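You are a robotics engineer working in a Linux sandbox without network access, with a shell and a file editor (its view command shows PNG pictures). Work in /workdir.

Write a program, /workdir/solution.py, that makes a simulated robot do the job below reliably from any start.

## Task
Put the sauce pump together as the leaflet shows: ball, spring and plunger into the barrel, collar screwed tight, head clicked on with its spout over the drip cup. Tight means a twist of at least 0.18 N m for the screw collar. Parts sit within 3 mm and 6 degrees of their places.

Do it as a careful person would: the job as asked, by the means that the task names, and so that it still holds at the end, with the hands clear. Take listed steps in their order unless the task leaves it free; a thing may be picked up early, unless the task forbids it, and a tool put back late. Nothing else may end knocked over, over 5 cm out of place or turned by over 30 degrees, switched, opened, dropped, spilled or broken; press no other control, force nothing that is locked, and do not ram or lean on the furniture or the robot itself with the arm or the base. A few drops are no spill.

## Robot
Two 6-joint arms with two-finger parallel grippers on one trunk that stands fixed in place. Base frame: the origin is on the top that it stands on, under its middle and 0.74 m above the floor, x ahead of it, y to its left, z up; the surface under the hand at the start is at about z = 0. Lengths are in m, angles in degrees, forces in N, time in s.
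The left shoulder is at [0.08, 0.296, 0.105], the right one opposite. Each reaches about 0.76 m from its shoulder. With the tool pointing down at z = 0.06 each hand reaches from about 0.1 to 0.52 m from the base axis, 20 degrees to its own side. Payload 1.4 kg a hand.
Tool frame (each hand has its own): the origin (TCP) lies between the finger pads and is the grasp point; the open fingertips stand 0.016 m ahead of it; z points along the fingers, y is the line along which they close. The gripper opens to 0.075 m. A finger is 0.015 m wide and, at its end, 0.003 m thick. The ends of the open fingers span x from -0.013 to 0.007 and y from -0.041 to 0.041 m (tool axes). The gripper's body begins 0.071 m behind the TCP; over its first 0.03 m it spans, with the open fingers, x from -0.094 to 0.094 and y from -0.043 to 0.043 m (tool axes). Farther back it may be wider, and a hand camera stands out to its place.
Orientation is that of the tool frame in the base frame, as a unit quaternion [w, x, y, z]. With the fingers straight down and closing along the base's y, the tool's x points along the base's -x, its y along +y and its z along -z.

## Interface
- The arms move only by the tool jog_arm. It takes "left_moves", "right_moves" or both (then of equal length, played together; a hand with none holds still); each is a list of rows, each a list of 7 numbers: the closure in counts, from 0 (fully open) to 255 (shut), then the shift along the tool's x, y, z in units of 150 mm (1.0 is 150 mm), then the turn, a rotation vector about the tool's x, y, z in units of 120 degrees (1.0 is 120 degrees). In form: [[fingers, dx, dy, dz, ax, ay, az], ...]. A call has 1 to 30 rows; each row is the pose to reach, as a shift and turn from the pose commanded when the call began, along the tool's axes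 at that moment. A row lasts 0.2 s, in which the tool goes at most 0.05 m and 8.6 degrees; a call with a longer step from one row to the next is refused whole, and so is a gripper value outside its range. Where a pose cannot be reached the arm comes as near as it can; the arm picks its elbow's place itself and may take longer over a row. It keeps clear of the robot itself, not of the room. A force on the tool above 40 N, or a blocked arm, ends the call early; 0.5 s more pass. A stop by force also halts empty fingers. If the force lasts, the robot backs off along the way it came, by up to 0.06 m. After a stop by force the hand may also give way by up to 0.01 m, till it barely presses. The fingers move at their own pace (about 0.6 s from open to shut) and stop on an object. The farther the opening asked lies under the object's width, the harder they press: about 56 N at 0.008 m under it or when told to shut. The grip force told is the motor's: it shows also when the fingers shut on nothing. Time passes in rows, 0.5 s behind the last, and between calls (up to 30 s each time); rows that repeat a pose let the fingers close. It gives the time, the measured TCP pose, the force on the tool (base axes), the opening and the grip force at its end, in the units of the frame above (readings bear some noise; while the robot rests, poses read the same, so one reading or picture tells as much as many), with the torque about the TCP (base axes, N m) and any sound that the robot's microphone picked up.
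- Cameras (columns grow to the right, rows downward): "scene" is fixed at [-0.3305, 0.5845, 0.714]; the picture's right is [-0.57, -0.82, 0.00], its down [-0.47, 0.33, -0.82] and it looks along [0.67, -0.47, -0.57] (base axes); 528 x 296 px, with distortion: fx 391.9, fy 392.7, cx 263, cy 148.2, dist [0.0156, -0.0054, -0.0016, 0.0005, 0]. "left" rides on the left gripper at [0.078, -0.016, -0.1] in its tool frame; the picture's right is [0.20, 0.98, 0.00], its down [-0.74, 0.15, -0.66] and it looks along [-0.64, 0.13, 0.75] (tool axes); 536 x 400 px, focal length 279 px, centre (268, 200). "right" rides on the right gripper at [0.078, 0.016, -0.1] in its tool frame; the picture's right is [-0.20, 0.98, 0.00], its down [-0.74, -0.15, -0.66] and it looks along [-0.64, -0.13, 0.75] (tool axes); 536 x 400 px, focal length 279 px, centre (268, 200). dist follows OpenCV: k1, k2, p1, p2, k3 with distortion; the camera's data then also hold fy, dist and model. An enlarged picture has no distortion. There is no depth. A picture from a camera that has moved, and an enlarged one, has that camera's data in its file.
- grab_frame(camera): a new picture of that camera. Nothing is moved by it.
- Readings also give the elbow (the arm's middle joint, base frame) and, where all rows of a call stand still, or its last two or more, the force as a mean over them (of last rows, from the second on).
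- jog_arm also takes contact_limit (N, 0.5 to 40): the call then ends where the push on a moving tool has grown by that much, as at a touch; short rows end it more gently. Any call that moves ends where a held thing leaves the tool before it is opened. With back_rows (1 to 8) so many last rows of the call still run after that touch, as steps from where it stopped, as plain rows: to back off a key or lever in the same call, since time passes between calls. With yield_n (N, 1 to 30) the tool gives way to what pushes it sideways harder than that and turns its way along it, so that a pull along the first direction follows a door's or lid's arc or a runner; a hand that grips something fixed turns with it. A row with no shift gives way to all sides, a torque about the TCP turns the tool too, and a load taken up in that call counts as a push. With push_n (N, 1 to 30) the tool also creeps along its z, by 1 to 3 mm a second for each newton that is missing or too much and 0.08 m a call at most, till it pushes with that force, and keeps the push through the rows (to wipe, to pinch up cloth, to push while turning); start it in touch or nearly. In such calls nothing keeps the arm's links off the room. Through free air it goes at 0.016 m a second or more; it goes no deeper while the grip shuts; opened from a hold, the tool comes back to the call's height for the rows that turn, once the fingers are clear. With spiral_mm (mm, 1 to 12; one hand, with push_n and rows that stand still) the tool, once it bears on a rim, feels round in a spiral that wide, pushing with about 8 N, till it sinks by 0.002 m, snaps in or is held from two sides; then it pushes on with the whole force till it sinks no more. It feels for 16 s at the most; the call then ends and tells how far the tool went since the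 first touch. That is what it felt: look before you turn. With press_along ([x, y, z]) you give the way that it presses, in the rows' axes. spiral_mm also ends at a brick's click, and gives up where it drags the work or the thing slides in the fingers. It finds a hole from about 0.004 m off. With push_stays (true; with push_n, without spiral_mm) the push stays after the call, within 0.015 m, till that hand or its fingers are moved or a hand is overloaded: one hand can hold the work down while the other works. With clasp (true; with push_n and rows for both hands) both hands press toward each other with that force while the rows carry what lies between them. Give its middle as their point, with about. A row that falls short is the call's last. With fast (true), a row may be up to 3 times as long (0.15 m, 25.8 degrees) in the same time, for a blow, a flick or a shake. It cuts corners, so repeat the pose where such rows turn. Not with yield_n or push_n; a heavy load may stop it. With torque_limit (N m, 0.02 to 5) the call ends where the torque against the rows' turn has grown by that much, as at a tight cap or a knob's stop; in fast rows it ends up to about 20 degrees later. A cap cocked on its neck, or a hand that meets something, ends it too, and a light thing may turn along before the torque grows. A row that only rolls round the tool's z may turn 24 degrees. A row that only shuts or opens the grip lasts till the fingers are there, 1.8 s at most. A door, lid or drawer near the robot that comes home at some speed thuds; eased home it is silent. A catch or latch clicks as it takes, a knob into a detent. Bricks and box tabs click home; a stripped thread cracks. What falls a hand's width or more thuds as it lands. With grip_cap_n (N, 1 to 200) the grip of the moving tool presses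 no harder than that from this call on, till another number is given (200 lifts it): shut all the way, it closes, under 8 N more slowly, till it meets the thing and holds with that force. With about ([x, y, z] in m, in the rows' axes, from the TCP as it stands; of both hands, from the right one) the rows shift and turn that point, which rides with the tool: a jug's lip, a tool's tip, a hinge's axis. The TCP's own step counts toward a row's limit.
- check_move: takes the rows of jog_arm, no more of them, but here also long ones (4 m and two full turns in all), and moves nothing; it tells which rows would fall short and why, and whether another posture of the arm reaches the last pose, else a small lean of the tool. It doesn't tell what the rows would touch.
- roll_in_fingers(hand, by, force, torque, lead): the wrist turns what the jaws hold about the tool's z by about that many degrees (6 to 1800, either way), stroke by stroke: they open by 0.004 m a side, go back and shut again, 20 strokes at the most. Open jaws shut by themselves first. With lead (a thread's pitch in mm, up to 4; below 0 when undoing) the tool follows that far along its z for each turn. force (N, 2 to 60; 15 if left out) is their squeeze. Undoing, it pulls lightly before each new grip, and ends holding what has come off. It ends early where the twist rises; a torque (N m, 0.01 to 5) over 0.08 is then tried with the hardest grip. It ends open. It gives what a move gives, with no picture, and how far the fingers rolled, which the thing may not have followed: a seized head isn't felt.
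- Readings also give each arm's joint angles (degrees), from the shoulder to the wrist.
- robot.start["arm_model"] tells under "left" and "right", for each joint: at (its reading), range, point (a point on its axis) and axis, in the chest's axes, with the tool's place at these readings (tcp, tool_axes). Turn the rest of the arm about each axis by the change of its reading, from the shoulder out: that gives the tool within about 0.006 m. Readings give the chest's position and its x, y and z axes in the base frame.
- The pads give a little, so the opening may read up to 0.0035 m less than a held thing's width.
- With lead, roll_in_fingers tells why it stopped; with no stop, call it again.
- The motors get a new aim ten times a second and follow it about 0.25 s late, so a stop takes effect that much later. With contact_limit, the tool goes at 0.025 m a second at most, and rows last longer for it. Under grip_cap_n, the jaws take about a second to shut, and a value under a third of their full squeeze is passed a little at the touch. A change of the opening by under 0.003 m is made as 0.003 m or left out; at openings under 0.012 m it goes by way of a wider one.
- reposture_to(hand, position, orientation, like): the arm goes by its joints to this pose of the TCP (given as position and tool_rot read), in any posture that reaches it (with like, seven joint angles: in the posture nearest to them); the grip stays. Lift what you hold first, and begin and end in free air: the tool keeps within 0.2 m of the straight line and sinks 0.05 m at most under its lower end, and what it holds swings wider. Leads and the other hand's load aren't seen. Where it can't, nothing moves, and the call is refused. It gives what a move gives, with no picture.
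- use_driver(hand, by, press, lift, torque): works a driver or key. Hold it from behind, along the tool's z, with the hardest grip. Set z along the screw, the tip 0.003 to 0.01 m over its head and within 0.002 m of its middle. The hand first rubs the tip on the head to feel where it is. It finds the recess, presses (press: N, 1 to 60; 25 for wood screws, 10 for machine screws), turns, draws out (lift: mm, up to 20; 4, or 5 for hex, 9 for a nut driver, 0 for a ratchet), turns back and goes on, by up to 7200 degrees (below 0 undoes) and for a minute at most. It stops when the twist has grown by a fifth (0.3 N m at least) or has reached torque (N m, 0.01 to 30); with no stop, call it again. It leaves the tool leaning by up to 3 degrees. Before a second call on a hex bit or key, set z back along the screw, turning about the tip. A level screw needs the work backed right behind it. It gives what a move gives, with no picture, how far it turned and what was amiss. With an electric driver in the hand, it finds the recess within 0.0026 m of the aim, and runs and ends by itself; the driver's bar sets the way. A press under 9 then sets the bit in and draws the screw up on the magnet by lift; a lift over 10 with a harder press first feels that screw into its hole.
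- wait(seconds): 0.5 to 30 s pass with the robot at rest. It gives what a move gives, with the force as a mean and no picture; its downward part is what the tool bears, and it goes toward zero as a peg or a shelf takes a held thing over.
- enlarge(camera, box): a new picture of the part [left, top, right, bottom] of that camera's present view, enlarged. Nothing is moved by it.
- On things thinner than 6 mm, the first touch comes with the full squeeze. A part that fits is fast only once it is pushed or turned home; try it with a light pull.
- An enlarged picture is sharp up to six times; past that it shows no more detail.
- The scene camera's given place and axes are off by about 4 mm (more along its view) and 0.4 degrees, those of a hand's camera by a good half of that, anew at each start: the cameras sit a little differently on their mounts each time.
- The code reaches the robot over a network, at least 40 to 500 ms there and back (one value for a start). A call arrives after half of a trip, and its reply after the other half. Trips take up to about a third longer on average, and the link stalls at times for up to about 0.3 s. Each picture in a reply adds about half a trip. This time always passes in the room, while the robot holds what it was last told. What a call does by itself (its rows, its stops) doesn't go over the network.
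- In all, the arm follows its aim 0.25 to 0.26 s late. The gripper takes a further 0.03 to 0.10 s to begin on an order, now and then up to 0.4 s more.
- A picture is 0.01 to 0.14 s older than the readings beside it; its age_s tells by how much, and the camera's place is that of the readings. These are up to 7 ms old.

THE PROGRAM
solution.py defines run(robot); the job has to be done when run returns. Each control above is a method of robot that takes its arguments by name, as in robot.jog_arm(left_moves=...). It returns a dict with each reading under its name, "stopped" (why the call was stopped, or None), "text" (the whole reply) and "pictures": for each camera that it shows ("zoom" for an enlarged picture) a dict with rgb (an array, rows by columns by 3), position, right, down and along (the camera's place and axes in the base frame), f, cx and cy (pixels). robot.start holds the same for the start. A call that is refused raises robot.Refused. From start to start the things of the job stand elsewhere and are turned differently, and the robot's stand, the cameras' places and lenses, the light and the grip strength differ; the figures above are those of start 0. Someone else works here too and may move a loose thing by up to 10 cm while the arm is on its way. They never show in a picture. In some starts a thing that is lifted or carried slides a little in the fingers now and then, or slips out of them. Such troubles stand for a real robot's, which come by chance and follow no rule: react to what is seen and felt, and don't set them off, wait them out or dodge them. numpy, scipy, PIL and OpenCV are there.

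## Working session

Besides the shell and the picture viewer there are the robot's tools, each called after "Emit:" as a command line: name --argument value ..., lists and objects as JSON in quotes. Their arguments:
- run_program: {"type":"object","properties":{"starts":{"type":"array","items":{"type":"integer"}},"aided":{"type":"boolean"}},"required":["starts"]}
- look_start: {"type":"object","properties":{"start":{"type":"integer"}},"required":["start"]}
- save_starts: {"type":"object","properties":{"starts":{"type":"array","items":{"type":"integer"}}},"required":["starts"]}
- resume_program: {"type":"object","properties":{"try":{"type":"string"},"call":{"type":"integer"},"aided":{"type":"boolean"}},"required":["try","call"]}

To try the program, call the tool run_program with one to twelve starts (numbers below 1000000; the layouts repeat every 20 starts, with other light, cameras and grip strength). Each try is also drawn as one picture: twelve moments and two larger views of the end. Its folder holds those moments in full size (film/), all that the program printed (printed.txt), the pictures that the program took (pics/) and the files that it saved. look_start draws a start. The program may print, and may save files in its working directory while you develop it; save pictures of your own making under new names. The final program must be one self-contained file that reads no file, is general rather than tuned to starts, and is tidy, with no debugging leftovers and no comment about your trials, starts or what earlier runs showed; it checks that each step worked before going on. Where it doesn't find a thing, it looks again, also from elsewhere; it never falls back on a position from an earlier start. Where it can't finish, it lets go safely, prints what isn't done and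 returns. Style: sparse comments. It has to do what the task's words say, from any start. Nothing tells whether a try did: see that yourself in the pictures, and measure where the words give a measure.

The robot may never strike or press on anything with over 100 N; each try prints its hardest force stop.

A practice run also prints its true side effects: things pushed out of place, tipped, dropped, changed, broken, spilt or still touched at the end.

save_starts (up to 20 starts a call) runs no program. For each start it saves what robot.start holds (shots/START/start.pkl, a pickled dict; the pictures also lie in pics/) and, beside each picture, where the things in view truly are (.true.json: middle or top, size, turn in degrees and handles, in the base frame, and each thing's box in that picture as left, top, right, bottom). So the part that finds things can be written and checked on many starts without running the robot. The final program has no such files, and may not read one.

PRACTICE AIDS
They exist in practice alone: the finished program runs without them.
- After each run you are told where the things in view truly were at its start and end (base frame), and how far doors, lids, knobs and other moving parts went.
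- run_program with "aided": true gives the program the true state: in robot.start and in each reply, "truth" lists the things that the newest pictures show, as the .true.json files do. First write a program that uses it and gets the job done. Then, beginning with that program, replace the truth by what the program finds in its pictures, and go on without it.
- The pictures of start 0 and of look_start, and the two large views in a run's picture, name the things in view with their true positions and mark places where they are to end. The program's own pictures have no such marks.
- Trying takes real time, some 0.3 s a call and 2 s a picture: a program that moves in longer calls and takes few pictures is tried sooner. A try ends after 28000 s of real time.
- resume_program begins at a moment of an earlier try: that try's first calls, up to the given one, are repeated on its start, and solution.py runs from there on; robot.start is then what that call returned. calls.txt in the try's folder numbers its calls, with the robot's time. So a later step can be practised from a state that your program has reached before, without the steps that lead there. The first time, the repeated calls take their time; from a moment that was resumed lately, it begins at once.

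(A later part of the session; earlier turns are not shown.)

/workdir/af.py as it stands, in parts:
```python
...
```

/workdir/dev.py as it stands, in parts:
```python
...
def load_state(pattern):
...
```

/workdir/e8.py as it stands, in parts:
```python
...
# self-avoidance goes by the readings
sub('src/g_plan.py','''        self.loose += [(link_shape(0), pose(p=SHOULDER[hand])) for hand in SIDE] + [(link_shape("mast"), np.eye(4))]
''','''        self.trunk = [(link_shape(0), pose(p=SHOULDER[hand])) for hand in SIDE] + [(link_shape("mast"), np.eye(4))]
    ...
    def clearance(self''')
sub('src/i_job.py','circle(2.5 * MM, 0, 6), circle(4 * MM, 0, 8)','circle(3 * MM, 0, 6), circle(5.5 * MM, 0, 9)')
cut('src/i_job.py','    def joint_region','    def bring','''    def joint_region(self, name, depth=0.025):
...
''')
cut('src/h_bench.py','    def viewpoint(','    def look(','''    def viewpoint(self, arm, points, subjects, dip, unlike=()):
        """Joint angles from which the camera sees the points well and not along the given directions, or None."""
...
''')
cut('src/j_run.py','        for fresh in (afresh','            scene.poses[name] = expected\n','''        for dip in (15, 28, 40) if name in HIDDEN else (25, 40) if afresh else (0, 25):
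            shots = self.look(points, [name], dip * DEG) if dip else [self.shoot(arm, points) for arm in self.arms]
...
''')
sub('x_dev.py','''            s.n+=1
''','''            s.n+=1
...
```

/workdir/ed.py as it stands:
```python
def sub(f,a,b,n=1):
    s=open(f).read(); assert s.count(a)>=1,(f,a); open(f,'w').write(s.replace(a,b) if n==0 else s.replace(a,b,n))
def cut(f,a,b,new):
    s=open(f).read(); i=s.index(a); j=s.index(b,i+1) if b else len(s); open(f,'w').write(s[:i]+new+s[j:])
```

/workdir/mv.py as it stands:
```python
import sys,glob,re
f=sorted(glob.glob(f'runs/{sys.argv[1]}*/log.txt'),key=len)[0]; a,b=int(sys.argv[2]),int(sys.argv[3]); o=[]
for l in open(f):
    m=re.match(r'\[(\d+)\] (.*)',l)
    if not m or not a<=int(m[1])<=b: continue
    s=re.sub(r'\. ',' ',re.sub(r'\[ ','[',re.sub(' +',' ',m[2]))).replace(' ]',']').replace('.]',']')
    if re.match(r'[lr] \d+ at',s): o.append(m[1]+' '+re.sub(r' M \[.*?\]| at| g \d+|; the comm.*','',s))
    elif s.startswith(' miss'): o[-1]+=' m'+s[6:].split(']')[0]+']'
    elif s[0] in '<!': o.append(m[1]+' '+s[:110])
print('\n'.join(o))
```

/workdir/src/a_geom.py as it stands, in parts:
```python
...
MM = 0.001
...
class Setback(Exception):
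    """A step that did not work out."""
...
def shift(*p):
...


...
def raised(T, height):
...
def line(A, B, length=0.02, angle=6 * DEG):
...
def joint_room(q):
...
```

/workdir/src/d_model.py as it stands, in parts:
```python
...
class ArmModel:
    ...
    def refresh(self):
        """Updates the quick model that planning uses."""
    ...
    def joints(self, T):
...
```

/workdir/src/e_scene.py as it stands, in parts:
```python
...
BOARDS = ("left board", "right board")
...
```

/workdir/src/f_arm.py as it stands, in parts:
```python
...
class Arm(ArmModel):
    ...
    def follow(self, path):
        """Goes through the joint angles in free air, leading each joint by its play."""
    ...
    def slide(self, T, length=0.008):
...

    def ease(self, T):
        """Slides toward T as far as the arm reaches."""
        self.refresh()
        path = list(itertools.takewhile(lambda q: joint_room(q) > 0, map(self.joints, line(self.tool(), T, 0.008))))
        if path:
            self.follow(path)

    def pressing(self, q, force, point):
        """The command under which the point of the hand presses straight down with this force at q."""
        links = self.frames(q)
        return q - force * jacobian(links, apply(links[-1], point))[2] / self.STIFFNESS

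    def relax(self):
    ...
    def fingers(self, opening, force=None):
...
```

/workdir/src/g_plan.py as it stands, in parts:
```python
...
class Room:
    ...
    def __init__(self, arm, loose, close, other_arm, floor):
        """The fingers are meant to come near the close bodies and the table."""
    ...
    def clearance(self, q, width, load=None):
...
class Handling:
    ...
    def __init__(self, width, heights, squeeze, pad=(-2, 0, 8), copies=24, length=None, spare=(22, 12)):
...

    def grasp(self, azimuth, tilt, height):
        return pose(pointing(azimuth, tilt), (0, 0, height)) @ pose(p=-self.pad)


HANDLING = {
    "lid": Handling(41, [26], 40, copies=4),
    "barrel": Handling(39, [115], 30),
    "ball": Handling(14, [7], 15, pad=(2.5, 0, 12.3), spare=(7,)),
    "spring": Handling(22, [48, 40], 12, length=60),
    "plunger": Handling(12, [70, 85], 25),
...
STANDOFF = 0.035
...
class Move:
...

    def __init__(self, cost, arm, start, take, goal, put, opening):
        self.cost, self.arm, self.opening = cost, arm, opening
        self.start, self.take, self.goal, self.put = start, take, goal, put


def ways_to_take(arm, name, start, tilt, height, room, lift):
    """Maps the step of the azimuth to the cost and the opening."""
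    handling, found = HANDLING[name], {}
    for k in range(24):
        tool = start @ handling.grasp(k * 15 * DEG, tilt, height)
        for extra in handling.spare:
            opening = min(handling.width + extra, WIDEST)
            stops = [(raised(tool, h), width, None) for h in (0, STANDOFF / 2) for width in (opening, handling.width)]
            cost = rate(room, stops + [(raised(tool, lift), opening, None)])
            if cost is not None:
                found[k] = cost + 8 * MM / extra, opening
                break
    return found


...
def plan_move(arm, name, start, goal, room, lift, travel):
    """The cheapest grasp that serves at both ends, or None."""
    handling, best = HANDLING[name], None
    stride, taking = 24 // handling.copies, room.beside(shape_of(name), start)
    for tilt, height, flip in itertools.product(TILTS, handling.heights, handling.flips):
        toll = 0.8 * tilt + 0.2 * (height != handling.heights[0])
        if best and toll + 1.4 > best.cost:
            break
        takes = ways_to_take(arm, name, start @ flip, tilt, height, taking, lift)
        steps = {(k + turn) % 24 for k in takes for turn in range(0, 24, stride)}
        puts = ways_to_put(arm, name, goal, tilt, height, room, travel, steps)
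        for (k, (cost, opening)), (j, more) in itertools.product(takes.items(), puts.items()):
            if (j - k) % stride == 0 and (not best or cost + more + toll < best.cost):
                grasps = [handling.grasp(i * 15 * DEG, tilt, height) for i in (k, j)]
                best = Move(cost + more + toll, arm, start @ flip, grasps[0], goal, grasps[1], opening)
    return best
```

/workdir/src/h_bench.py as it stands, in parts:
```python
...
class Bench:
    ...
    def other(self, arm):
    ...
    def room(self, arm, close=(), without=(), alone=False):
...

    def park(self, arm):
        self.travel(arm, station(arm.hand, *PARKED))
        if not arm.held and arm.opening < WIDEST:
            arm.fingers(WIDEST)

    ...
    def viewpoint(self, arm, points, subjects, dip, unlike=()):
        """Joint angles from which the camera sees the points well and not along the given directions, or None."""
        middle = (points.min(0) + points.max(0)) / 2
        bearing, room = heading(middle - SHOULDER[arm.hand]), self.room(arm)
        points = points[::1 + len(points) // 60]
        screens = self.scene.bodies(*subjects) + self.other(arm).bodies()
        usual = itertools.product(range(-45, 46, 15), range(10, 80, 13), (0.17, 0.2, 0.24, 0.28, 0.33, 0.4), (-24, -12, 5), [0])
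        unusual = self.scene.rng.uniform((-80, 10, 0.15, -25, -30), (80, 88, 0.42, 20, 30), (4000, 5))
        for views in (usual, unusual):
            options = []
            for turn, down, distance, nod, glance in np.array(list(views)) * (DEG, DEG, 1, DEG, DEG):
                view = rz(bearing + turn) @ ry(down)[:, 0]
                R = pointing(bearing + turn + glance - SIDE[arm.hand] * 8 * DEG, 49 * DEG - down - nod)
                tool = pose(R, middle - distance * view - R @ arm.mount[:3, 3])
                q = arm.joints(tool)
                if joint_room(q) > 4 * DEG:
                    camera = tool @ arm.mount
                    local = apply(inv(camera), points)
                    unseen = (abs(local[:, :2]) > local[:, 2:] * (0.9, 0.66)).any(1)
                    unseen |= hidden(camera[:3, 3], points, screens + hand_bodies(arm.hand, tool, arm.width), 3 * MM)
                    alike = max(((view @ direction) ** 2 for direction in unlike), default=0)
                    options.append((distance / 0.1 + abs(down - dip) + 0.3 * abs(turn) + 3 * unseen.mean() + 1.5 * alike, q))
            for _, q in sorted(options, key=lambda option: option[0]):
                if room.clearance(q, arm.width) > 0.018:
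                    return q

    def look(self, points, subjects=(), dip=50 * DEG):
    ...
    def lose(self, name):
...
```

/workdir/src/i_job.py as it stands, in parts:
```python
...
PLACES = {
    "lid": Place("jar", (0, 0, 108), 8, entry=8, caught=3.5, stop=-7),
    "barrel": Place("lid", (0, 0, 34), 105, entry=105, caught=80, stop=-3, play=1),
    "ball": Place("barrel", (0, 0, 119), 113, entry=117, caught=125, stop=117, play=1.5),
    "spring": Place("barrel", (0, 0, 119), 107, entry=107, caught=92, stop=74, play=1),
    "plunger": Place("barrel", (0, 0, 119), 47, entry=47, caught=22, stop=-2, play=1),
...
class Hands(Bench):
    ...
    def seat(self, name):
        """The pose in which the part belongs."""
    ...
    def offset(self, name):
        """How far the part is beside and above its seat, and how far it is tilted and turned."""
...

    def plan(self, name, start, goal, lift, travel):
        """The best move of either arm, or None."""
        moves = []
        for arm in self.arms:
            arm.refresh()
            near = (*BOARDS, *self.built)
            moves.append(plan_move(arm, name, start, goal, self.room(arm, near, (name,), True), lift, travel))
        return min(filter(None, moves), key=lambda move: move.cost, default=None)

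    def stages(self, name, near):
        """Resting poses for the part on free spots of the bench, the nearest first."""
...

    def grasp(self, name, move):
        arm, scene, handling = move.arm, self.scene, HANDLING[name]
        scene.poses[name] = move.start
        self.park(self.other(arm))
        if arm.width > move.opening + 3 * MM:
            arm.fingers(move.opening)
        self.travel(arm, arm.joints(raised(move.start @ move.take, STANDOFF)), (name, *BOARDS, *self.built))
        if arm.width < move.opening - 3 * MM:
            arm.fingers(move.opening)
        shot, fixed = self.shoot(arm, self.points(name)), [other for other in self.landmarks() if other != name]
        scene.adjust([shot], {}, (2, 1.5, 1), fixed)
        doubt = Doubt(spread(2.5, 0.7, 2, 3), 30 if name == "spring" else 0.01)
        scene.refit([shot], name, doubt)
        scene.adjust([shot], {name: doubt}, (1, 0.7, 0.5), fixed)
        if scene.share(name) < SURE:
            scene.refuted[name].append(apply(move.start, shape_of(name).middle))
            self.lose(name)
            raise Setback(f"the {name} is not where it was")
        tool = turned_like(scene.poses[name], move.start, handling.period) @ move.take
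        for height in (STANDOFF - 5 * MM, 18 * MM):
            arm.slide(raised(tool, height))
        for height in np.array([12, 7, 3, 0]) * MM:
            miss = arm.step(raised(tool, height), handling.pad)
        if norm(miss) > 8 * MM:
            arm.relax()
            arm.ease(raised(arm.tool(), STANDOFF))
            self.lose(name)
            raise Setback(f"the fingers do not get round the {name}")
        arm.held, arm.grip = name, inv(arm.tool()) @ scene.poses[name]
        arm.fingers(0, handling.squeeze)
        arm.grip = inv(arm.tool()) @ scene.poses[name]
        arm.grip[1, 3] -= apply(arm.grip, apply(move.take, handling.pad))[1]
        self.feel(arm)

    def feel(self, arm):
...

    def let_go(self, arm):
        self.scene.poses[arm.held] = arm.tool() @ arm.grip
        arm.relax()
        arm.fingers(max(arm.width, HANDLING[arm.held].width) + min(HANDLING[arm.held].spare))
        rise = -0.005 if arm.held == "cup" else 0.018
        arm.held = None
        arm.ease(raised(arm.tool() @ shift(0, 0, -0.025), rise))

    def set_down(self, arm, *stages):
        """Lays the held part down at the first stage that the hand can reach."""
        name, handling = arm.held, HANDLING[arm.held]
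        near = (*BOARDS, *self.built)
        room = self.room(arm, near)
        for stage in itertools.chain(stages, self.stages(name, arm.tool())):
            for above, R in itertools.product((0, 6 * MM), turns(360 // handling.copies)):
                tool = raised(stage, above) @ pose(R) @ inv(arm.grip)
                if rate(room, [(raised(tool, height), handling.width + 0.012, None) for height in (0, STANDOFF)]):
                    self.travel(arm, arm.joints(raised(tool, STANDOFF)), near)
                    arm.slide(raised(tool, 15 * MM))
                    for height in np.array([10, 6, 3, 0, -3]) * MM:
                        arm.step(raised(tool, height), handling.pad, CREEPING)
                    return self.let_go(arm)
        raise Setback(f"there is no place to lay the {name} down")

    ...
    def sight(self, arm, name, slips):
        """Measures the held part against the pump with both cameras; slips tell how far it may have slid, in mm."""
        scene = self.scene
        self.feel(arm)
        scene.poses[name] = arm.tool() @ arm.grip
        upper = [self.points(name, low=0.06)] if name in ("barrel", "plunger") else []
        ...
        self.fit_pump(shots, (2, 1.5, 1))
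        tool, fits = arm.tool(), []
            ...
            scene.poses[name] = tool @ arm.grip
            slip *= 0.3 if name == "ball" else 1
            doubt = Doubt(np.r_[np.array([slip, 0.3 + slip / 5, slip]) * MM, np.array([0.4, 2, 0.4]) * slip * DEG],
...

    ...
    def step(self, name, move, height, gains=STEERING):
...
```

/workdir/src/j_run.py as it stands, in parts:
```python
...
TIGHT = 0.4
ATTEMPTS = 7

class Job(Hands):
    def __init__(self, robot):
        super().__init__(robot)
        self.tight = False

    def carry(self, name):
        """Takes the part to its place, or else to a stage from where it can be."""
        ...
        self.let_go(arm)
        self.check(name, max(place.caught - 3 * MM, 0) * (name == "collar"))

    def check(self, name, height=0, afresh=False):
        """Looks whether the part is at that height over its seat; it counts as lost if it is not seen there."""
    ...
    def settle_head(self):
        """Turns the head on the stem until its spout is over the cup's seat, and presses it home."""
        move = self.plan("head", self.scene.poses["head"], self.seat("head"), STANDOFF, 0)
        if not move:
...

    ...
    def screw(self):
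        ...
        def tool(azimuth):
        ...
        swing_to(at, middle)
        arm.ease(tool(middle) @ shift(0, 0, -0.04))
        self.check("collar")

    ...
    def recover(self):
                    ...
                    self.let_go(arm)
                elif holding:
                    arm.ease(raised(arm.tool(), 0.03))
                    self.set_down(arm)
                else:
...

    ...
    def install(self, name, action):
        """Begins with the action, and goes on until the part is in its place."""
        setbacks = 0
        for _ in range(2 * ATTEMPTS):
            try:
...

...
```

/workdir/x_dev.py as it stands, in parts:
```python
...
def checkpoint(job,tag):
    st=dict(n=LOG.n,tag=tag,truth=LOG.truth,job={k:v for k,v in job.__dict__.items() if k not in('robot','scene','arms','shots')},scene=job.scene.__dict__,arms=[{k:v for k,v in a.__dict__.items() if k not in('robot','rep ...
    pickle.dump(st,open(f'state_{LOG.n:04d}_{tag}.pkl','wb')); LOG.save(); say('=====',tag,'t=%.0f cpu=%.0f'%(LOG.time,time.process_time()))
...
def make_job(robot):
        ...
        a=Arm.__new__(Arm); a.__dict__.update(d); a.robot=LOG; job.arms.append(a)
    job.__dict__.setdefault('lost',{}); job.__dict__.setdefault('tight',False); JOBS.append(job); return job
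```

```bash
cd /workdir && sed -i "s/02\[01\]\*/02[013]*/" u33.py && timeout 570 python3 u33.py
```

```text
020_start12/ direct left cost 3.0 tilt 45 route 4 3.0s seat [192.65   0.67] 6.2s
020_start13/ direct left cost 3.0 tilt 52 route 4 1.0s seat [243.22  54.45] 4.0s
020_start9/s direct left cost 3.0 tilt 52 route 6 2.6s seat [214.39  50.14] 5.7s
021_start1/s staged right cost 3.2 tilt 45 route 5 1.7s seat [219.74 -49.86] 8.3s
021_start10/ direct left cost 3.6 tilt 52 route 7 4.6s seat [225.52 135.41] 7.6s
021_start11/ direct left cost 3.0 tilt 52 route 5 2.2s seat [262.51  26.1 ] 4.7s
021_start4/s direct right cost 3.2 tilt 45 route 6 2.3s seat [179.34 -48.37] 4.5s
021_start5/s direct right cost 4.3 tilt 38 route no clear way for the right arm 17.2s seat [142.52  55.23] 20.3s
021_start6/s direct left cost 3.0 tilt 52 route 6 3.7s seat [245.28  18.03] 6.1s
021_start7/s direct left cost 3.9 tilt 45 route 5 7.2s seat [276.86 -14.24] 9.7s
021_start8/s direct left cost 3.1 tilt 45 route 6 5.8s seat [257.44 -54.03] 7.8s
023_start14/ direct left cost 4.1 tilt 38 route 7 10.6s seat [342.98  65.46] 13.5s
023_start14/ staged  seat [342.89  58.42] 26.5s
023_start15/ direct right cost 3.5 tilt 45 route 5 0.9s seat [315.99 108.15] 4.1s
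023_start15/ staged  seat [316.14 109.18] 49.9s
023_start16/ direct left cost 3.1 tilt 52 route 5 2.6s seat [212.2   96.48] 6.4s
023_start16/ staged  seat [212.66  96.32] 54.3s
023_start17/ direct left cost 3.5 tilt 45 route 8 19.4s seat [177.18  47.05] 23.0s
023_start17/ staged  seat [174.03  47.92] 48.7s
023_start18/ direct right cost 3.1 tilt 45 route 4 2.0s seat [188.14 129.96] 5.8s
023_start19/ direct left cost 3.6 tilt 45 route 5 8.8s seat [204.25  70.45] 12.3s
023_start19/ staged  seat [198.5   70.41] 49.4s
023_start25/ direct right cost 4.0 tilt 38 route no clear way for the right arm 19.0s seat [142.34  57.31] 22.8s
023_start25/ staged  seat [142.7  57.6] 54.8s
```

View /workdir/v/a.png

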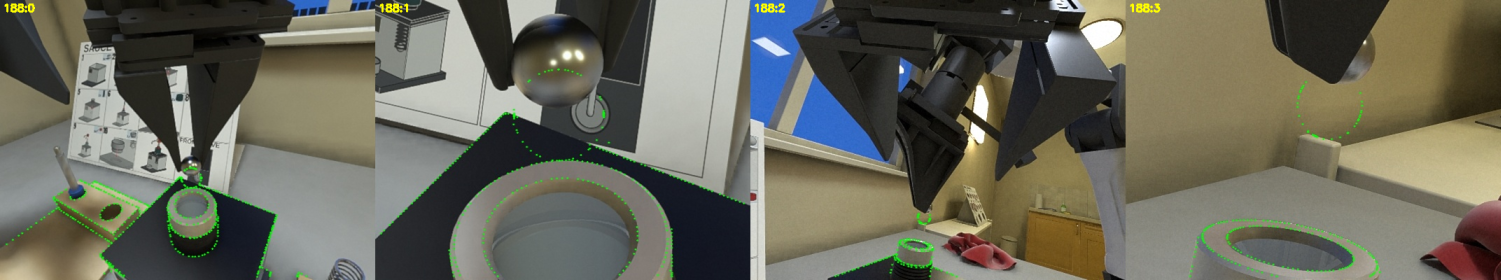

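```bash
cd /workdir && python3 mv.py 023_start28 170 200 | cut -c1-110; python3 af.py 023_start28 ball 170 260
```

```text
170 l 2 [242.5 330.6 204.4] F [0.6 -0.3 -1.2] w 74.9 
171 r 2 [298 -99.1 207] F [-0.1 0.5 1.3] w 21.4 
172 r 10 [396.4 -237.9 73.3] F [-2.8 -0.5 -1.8] w 21.4 
175 r 1 [399.1 -240.2 66.3] F [2.1 1.5 0.6] w 21.4 
176 r 2 [396.5 -239.8 52.7] F [-0.3 0 1.2] w 21.4 
177 r 1 [397.5 -240.3 47.1] F [1.6 0 1.4] w 21.4  m[0.1 0.2 1]
178 r 1 [398.1 -239.8 43.7] F [0.1 0.2 0.9] w 21.4  m[-0.5 -0.2 -0.6]
179 r 1 [397.7 -240.2 40.1] F [-0.2 -0.2 3.1] w 21.4  m[-0.2 0.2 -1]
180 r 1 [397.4 -239 39.7] F [-0.2 -0.6 4] w 21.4  m[0.1 -1 -3.6]
181 r 2 [399.1 -240.7 39.8] F [-1 0.2 3.1] w 12.7 {'grip_cap_n': 15} 
181 < grasp ball ('right', 'cost 3.1 tilt 20')
182 r 12 [399 -241.5 82] F [2 -0.1 -0.7] w 12.7 
183 r 17 [355.1 -60.6 199.9] F [-2.3 -4.2 -3.1] w 12.7 
184 l 11 [303.2 40.2 237.5] F [0.1 0.2 0] w 74.9 
188 !! carry ball the ball has shifted in the fingers
189 r 4 [354.4 -62.6 231.1] F [-2 -3.2 -3.5] w 12.7 
191 r 41 [182.8 -14.8 56.8] F [-1.1 -3.5 -1] w 12.7 
192 r 3 [180 -16.9 36.7] F [0.3 -0.7 1.1] w 12.7 
193 r 1 [179.7 -14.9 32.6] F [0 -0.6 -0.3] w 12.7  m[0.5 -0.5 0.4]
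194 r 1 [179.4 -14.4 30.4] F [1.4 0.2 1] w 12.7  m[0.8 -1 -1.4]
195 r 1 [179.8 -14.2 26.8] F [0.4 0.2 1.2] w 12.7  m[0.4 -1.3 -0.7]
196 r 1 [180.6 -15.1 22.3] F [1.1 1.9 1.5] w 12.7  m[-0.4 -0.3 0.7]
197 r 1 [179.7 -14.7 20.2] F [1.1 -0.1 0.6] w 12.7  m[0.5 -0.7 -0.1]
198 r 2 [179.7 -15.1 20] F [-1.4 -2.6 -0.1] w 12.7 
199 r 2 [179.7 -15.1 20] F [-2.2 -2.4 -0.2] w 20.7 
200 r 6 [181.6 -23.2 60.3] F [0.8 2.2 -2.1] w 20.7 
023_start28 174[r]s0.80/78 err[4.5 0.9 -3.3] tilt 2.2/0; 188[rl]s0.50/162 err[-0.2 0.9 -10.5] tilt 16.9/12; 215[rl]s0.47/122 err[112.4 -12.6 105.2] tilt 10.1/12; 223[rl]s0.66/200 err[-1.6 0.2 1.7] tilt 4.2/12; 228[r]s0.73/100 err[-0 0.5 1.8] tilt 4.2/12; 242[rl]s0.62/48 err[-1.2 -0.6 2.5] tilt 12.9/10; 251[rl]s0.66/47 err[-1.8 0.1 1.9] tilt 0.4/3
```

```bash
cd /workdir && cat > e9.py <<'EOF'
from ed import *
sub('src/i_job.py','slip *= 0.3 if name == "ball" else 1','slip *= 0.45 if name == "ball" else 1')
sub('src/g_plan.py','''    def __init__(self, cost, arm, start, take, goal, put, opening):
        self.cost, self.arm, self.opening = cost, arm, opening''','''    def __init__(self, cost, arm, start, take, goal, put, opening, lift):
        self.cost, self.arm, self.opening, self.lift = cost, arm, opening, lift''')
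sub('src/g_plan.py','goal, grasps[1], opening)','goal, grasps[1], opening, lift)')
sub('src/g_plan.py','for h in (0, STANDOFF / 2) for width','for h in (0, 0.015) for width')
sub('src/i_job.py','''    def plan(self, name, start, goal, lift, travel):
        """The best move of either arm, or None."""
        moves = []
        for arm in self.arms:''','''    def plan(self, arms, name, start, goal, lift, travel):
        """The best move of one of the arms, or None."""
        moves = []
        for arm in arms:''')
cut('src/i_job.py','    def grasp(self','        if arm.width < move.opening - 3','''    def grasp(self, name, move):
        arm, scene, handling = move.arm, self.scene, HANDLING[name]
        near, standoff = (name, *BOARDS, *self.built), min(STANDOFF, move.lift)
        scene.poses[name] = move.start
        self.park(self.other(arm))
        if arm.width > move.opening + 3 * MM:
            arm.fingers(move.opening)
        self.travel(arm, arm.joints(raised(move.start @ move.take, standoff)), near)
''')
cut('src/i_job.py','        for height in (STANDOFF - 5','        arm.held, arm.grip = name','''        q = arm.joints(tool)
        if joint_room(q) < 0 or self.room(arm, near).clearance(q, move.opening) < 0:
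            raise Setback(f"the {name} needs another grasp")
        for share in (0.85, 0.5):
            arm.slide(raised(tool, share * standoff))
        for share in (0.34, 0.2, 0.09, 0):
            if norm(arm.step(raised(tool, share * standoff), handling.pad)) > 8 * MM:
                arm.relax()
                arm.ease(raised(arm.tool(), standoff * (1 - share)))
                self.lose(name)
                raise Setback(f"the fingers do not get round the {name}")
''')
cut('src/j_run.py','    def carry(','        self.feel(arm)\n        if stage','''    def choose(self, name):
        """A move that takes the part to its place, or else to a stage from where it can be; and that stage."""
        place, start = PLACES[name], self.scene.poses[name]
        stop = max(place.stop, 0)
        goal, travel = raised(self.seat(name), stop), place.entry + place.run_up - stop
        beside, above, _, _ = self.offset(name)
        lift = max(place.entry + place.run_up - above, place.run_up) if beside < 0.02 else LIFT
        for arms in ([self.other(self.luckless)], [self.luckless]) if self.luckless else [self.arms]:
            move = self.plan(arms, name, start, goal, lift, travel)
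            if move:
                return move, None
            for stage in itertools.islice(self.stages(name, start), 0, 600, 7):
                if self.plan(arms, name, stage, goal, LIFT, travel):
                    move = self.plan(self.arms, name, start, stage, lift, STANDOFF)
                    if move:
                        return move, stage
        self.lose(name)
        raise Setback(f"no grasp serves for the {name}")

    def carry(self, name):
        move, stage = self.choose(name)
        self.grasp(name, move)
        arm = move.arm
        arm.slide(raised(arm.tool(), move.lift), 0.004)
''')
sub('src/j_run.py','self.check(name, max(place.caught - 3 * MM, 0) * (name == "collar"))','self.check(name, 0.01 if name == "collar" else 0)')
sub('src/j_run.py','move = self.plan("head",','move = self.plan(self.arms, "head",')
sub('src/j_run.py','''        self.tight = False

''','''        self.tight, self.luckless = False, None

''')
sub('src/j_run.py','''                elif holding:
''','''                elif holding:
                    self.luckless = arm
''')
sub('src/j_run.py','''        setbacks = 0
''','''        setbacks, self.luckless = 0, None
''')
sub('src/j_run.py','ATTEMPTS = 7','LIFT = 0.045\nATTEMPTS = 7')
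sub('src/j_run.py','''                    arm.ease(raised(arm.tool(), 0.03))
''','''                    self.luckless = arm
                    arm.ease(raised(arm.tool(), self.headroom(name, 0.03)))
''') if 0 else 0
sub('x_dev.py',"k not in('robot','scene','arms','shots')","k not in('robot','scene','arms','shots','luckless')")
EOF
python3 e9.py; sed -n '/def recover/,/def done/p' src/j_run.py
```

```text
    def recover(self):
        """Frees the hands after a setback."""
        for arm in self.arms:
            name = arm.held
            if name:
                self.scene.poses[name] = arm.tool() @ arm.grip
                holding = abs(arm.width - HANDLING[name].width) < 4.5 * MM
                if holding and "jar" not in self.lost and self.on_pump(name) and name not in HIDDEN:
                    self.let_go(arm)
                elif holding:
                    self.luckless = arm
                    arm.ease(raised(arm.tool(), 0.03))
                    self.set_down(arm)
                else:
                    arm.held = None
                    arm.ease(raised(arm.tool(), 0.04))
                self.lose(name)

    def done(self, name):
```

```bash
cd /workdir && cat > e10.py <<'EOF'
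from ed import *
cut('src/f_arm.py','    def ease(','    def pressing','')
sub('src/h_bench.py','''    def park(self''','''    def back_off(self, arm, name, T):
        """Slides from the part's place toward T, as far as the arm reaches and has room."""
        arm.refresh()
        room = self.room(arm, (*BOARDS, *self.built), (name,))
        least = min(room.clearance(arm.q, arm.width) - 2 * MM, 4 * MM)
        path = list(itertools.takewhile(lambda q: joint_room(q) > 0 and room.clearance(q, arm.width) > least,
                                        map(arm.joints, line(arm.tool(), T, 0.008))))
        if path:
            arm.follow(path)

    def park(self''')
sub('src/i_job.py','arm.ease(raised(arm.tool(), standoff * (1 - share)))','self.back_off(arm, name, raised(arm.tool(), standoff))')
cut('src/i_job.py','    def let_go(','    def set_down','''    def let_go(self, arm):
        name, handling = arm.held, HANDLING[arm.held]
        self.scene.poses[name] = arm.tool() @ arm.grip
        arm.relax()
        arm.fingers(max(arm.width, handling.width) + min(handling.spare))
        arm.held = None
        # Over the cup, the spout is in the way.
        self.back_off(arm, name, raised(arm.tool() @ shift(0, 0, -0.025), -0.005 if name == "cup" else 0.018))

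''')
sub('src/j_run.py','arm.ease(tool(middle) @ shift(0, 0, -0.04))','self.back_off(arm, "collar", tool(middle) @ shift(0, 0, -0.04))')
sub('src/j_run.py','arm.ease(raised(arm.tool(), 0.03))','self.back_off(arm, name, raised(arm.tool(), 0.03))')
sub('src/j_run.py','arm.ease(raised(arm.tool(), 0.04))','self.back_off(arm, name, raised(arm.tool(), 0.04))')
sub('x_dev.py',"job.__dict__.setdefault('lost',{});","job.luckless=None;")
EOF
python3 e10.py; grep -n "\.ease(" src/*; cat > u33.py <<'EOF'
from dev import *
for f in sorted(glob.glob('runs/'+sys.argv[1])):
  for luck in sys.argv[3]:
    j=load_state(f[5:]); name=sys.argv[2]; t=time.process_time(); j.luckless={'n':None,'l':j.arms[0],'r':j.arms[1]}[luck]
    try: m,stage=j.choose(name)
    except Setback as e: print(f[5:28],luck,e,'%.1fs'%(time.process_time()-t)); continue
    print(f[5:28],luck,'staged' if stage is not None else 'direct',f"{m.arm.hand} cost {m.cost:.1f} tilt {np.degrees(np.arccos(-m.take[2,2])):.0f} lift {m.lift*1000:.0f}",'%.1fs'%(time.process_time()-t))
EOF
ls runs/023_start{14,25,17}/state*{head,cup}.pkl; (timeout 500 python3 u33.py '023_start25/state_0[5]*head.pkl' cup nr; timeout 500 python3 u33.py '023_start14/state_0[5]*head.pkl' cup nl ) & timeout 500 python3 u33.py '023_start[12][457]/state*cup.pkl' cup n; wait
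```

```text
runs/023_start14/state_0598_head.pkl
runs/023_start14/state_0722_cup.pkl
runs/023_start14/state_0731_head.pkl
runs/023_start14/state_0739_cup.pkl
runs/023_start17/state_0574_head.pkl
runs/023_start17/state_0632_cup.pkl
runs/023_start17/state_0642_head.pkl
runs/023_start17/state_0652_cup.pkl
runs/023_start25/state_0602_head.pkl
runs/023_start25/state_0651_cup.pkl
runs/023_start25/state_0661_head.pkl
runs/023_start25/state_0671_cup.pkl
023_start14/state_0722_ n direct left cost 4.6 tilt 38 lift 19 2.9s
023_start14/state_0739_ n direct left cost 4.3 tilt 38 lift 20 2.3s
023_start15/state_0671_ n direct right cost 3.9 tilt 45 lift 19 2.2s
023_start15/state_0688_ n direct right cost 4.0 tilt 45 lift 19 2.2s
023_start17/state_0632_ n direct left cost 3.3 tilt 52 lift 20 2.4s
023_start17/state_0652_ n direct left cost 3.2 tilt 52 lift 19 2.5s
023_start25/state_0651_ n direct left cost 3.2 tilt 45 lift 19 2.3s
023_start25/state_0671_ n direct left cost 3.3 tilt 52 lift 19 2.3s
023_start14/state_0598_ n direct left cost 4.1 tilt 38 lift 45 4.3s
023_start14/state_0598_ l direct left cost 4.1 tilt 38 lift 45 16.2s
```

```bash
cd /workdir && ls && wc -l src/*.py && cat build.py && cat x_dev.py x2.py
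```

```text
af.py
bak
base.py
build.py
dev.py
e1.py
e10.py
e2.py
e3.py
e4.py
e5.py
e6.py
e7.py
e8.py
e9.py
ed.py
fm.py
kin.py
lg.py
mont.py
mv.py
old
pf.py
pics
replay.py
runs
sheet.py
shots
solution.py
src
st.py
start0
u1.py
u10.py
u11.py
u12.py
u13.py
u14.py
u15.py
u16.py
u17.py
u18.py
u19.py
u2.py
u20.py
u21.py
u22.py
u23.py
u24.py
u25.py
u26.py
u27.py
u28.py
u29.py
u3.py
u30.py
u31.py
u32.py
u33.py
u34.py
u35.py
u36.py
u37.py
u38.py
u4.py
u5.py
u6.py
u7.py
u8.py
u9.py
v
vis0.py
x1.py
x2.py
x3.py
x4.py
x5.py
x_dev.py
   181 src/a_geom.py
   279 src/b_shapes.py
   261 src/c_vision.py
   106 src/d_model.py
   297 src/e_scene.py
    80 src/f_arm.py
   180 src/g_plan.py
   209 src/h_bench.py
   256 src/i_job.py
   254 src/j_run.py
  2103 total
import glob,sys,base64,zlib
def source(upto='z'):
    return ''.join(open(f).read() for f in sorted(glob.glob('/workdir/src/*.py')) if f.split('/')[-1][0]<=upto)
if __name__=='__main__':
    s=source().rstrip()+'\n'
    for extra in sys.argv[1:]:
        if extra.endswith('.pkl'): s+='\nSTATE=%r\n'%base64.b64encode(zlib.compress(open(extra,'rb').read())); print(extra)
        else: s+='\n\n'+open(extra).read()
    open('/workdir/solution.py','w').write(s); print(len(s.splitlines()),'lines')
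# ---- development harness
import pickle, time, base64, traceback, zlib
NAMES={'sauce pump jar':'jar','square pump lid':'lid','pump barrel':'barrel','valve ball':'ball','pump spring':'spring','pump plunger':'plunger','portion ring':'ring','drip cup':'cup','screw collar':'collar','spout head':'head','left pump board':'left board','right pump board':'right board','sauce pump leaflet':'leaflet'}
np.set_printoptions(precision=1,suppress=True,linewidth=220)
class Log:
    def __init__(s,robot,n0=0): s.r=robot; s.start=robot.start; s.Refused=robot.Refused; s.truth={}; s.n=n0; s.items=[('start',{},s.strip(robot.start))]; s.f=open('log.txt','w'); s.time=0
    def strip(s,r):
        r=dict(r); r['pictures']={c:{k:v for k,v in p.items() if k!='rgb'} for c,p in r.get('pictures',{}).items()}
        for x in r.get('truth',[]):
            if x['name'] in NAMES: s.truth[NAMES[x['name']]]=x
        s.time=r.get('time',0); return r
    def __getattr__(s,n):
        def f(**k):
            s.n+=1
            if s.n>1300 and n=='enlarge': raise RuntimeError('budget')
            try: r=getattr(s.r,n)(**k)
            except s.Refused as e: s.items.append((n,k,{'refused':str(e),'pictures':{}})); raise
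            s.items.append((n,k,s.strip(r))); return r
        return f
    def say(s,*a): print(f'[{s.n}]',*a,file=s.f,flush=True)
    def save(s): pickle.dump(s.items,open('log.pkl','wb'))
LOG=None
def say(*a): LOG.say(*a)
def dev_draw(image,poses,names):
    im=image.rgb[...,::-1].copy()
    for n in names:
        e=image.visible_edges(shape_of(n),poses[n],[(shape_of(k),T) for k,T in poses.items()])
        for u in image.project(outline(e,poses[n],image.shot.camera[:3,3])[0]): cv2.circle(im,(int(u[0]*8),int(u[1]*8)),6,(0,255,0),-1,cv2.LINE_AA,3)
    return im[::-1,::-1].copy()
def vs_truth(scene,n):
    t=LOG.truth.get(n)
    if not t or n not in scene.poses: return ''
    T=scene.poses[n]; return f" err{(apply(T,shape_of(n).middle)-t['centre'])*1000} tilt {np.degrees(lean(T)):.1f}/{t['tilt']}"
_adjust=Scene.adjust
def adjust_(self,shots,free,*a,**k):
    before=dict(self.poses); r=_adjust(self,shots,free,*a,**k)
    if len(shots)<=4 or k.get('learn'):
        say('adjust',[s.arm.hand[0] for s in shots],' | '.join(f"{n} s{self.share(n):.2f}/{self.support[n][1]:.0f} d{between(before[n],self.poses[n])[:3]*1000}{vs_truth(self,n)}" for n in free)) if free and a[0][-1]<1 or len(shots)>4 else 0
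    if len(shots)<=4 and a[0][-1]<1:
        ims=[cv2.resize(dev_draw(i,self.poses,[*free,*k.get('fixed',a[1] if len(a)>1 else ())]),(536,400)) for s in shots for i in s.images]
        cv2.imwrite(f'fit{LOG.n:04d}.jpg',np.hstack(ims))
    return r
Scene.adjust=adjust_
_send=Arm.send
def send_(self,aims,**k):
    try: return _send(self,aims,**k)
    finally:
        say(self.hand[0],len(aims),'at',self.tool()[:3,3]*1000,'F',self.force,'M',self.torque*10,'w %.1f g %.0f'%(self.width*1000,self.reply[self.hand+'_grip_force']),k or '',self.reply['stopped'] or '',{k:v for k,v in self.reply.items() if 'sound' in k or 'heard' in k} or '')
        LOG.items[-1][1]['aim']=aims[-1]
Arm.send=send_
_step=Arm.step
def step_(self,T,*a,**k):
    m=_step(self,T,*a,**k); say('  miss',m*1000,np.degrees(between(self.tool(),T)[3:])); return m
Arm.step=step_
_image=Image.__init__
def image_(self,*a): _image(self,*a); self.n=LOG.n
Image.__init__=image_
_refit=Scene.refit
def refit_(self,shots,name,doubt,*a,**k):
    A=lambda a:{k:v for k,v in a.__dict__.items() if k not in('robot','reply')}
    pickle.dump(dict(name=name,doubt=doubt.__dict__,poses=self.poses,truth=LOG.truth,arms=[A(a) for a in JOBS[0].arms],shots=[dict(hand=s.arm.hand,q=s.q,width=s.width,reading=s.reading,residue=s.residue,images=[(i.n,i.f,i.centre) for i in s.images]) for s in shots]),open(f'refit{LOG.n:04d}_{name}.pkl','wb'))
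    return _refit(self,shots,name,doubt,*a,**k)
Scene.refit=refit_
_register=Scene.register
def register_(self,shot,names):
    c=shot.camera; _register(self,shot,names); d=between(c,shot.camera)
    if names: say('register',shot.arm.hand[0],'%.1fmm %.2fdeg'%(norm(d[:3])*1000,norm(d[3:])/DEG),np.degrees(shot.q).round())
Scene.register=register_
JOBS=[]
def checkpoint(job,tag):
    st=dict(n=LOG.n,tag=tag,truth=LOG.truth,job={k:v for k,v in job.__dict__.items() if k not in('robot','scene','arms','shots','luckless')},scene=job.scene.__dict__,arms=[{k:v for k,v in a.__dict__.items() if k not in('robot','reply')} for a in job.arms])
    pickle.dump(st,open(f'state_{LOG.n:04d}_{tag}.pkl','wb')); LOG.save(); say('=====',tag,'t=%.0f cpu=%.0f'%(LOG.time,time.process_time()))
STATE=None
def make_job(robot):
    global LOG
    if STATE is None:
        LOG=Log(robot); JOBS.append(Job(LOG)); return JOBS[0]
    st=pickle.loads(zlib.decompress(base64.b64decode(STATE))); LOG=Log(robot,st['n']); LOG.truth={**st['truth'],**LOG.truth}
    job=Job.__new__(Job); job.__dict__.update(st['job']); job.robot=LOG; job.scene=Scene(); job.scene.__dict__.update(st['scene']); job.arms=[]
    for d in st['arms']:
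        a=Arm.__new__(Arm); a.__dict__.update(d); a.robot=LOG; job.arms.append(a)
    job.luckless=None; job.__dict__.setdefault('tight',False); JOBS.append(job); return job
UPTO=None
def brief(n):
    t=LOG.truth.get(n); return f"{n}{t['centre']}y{t['yaw']}t{t['tilt']}" if t else ''
def wrap_(cls,fn,after=None):
    old=getattr(cls,fn)
    def new(self,*a,**k):
        tag=fn+' '+(a[0] if a and isinstance(a[0],str) else '')
        say('>',tag)
        try: r=old(self,*a,**k)
        except Setback as e: say('!!',tag,e); raise
        if after: say('<',tag,after(self,r,*a))
        return r
    setattr(cls,fn,new)
def off_(j,n): return (np.array(j.offset(n))*[1000,1000,1/DEG,1/DEG] if n in j.scene.poses and 'jar' in j.scene.poses else 'lost',brief(n))
wrap_(Job,'check',lambda j,r,n,*a:off_(j,n)); wrap_(Job,'lower',lambda j,r,n,*a:('%.1f'%(r*1000),brief(n))); wrap_(Job,'find'); wrap_(Job,'confirm',lambda j,r,n,T,*a:(r,apply(j.scene.poses.get(n,T),shape_of(n).middle)*1000,brief(n)))
wrap_(Job,'set_down'); wrap_(Job,'wiggle'); wrap_(Job,'screw',lambda j,r:j.tight); wrap_(Job,'settle_head'); wrap_(Job,'carry'); wrap_(Job,'line_up')
wrap_(Job,'grasp',lambda j,r,n,m:(m.arm.hand,'cost %.1f tilt %.0f'%(m.cost,np.degrees(np.arccos(-m.take[2,2])))))
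_install=Job.install
def install_(job,name,action):
    if name in job.built: return
    _install(job,name,action); checkpoint(job,name)
Job.install=install_
def run(robot):
    job=make_job(robot)
    try:
        if not job.scene.poses: job.take_stock(); checkpoint(job,'survey')
        job.assemble()
    except Setback as e: print('GIVING UP',e); say('!! giving up',e)
    except Exception: print(traceback.format_exc()[-200:]); say(traceback.format_exc())
    try: job.withdraw(); print('built',len(job.built)-1,'cpu %.0f'%time.process_time())
    except Exception: print('CRASH'); say(traceback.format_exc())
    finally: LOG.save()
```

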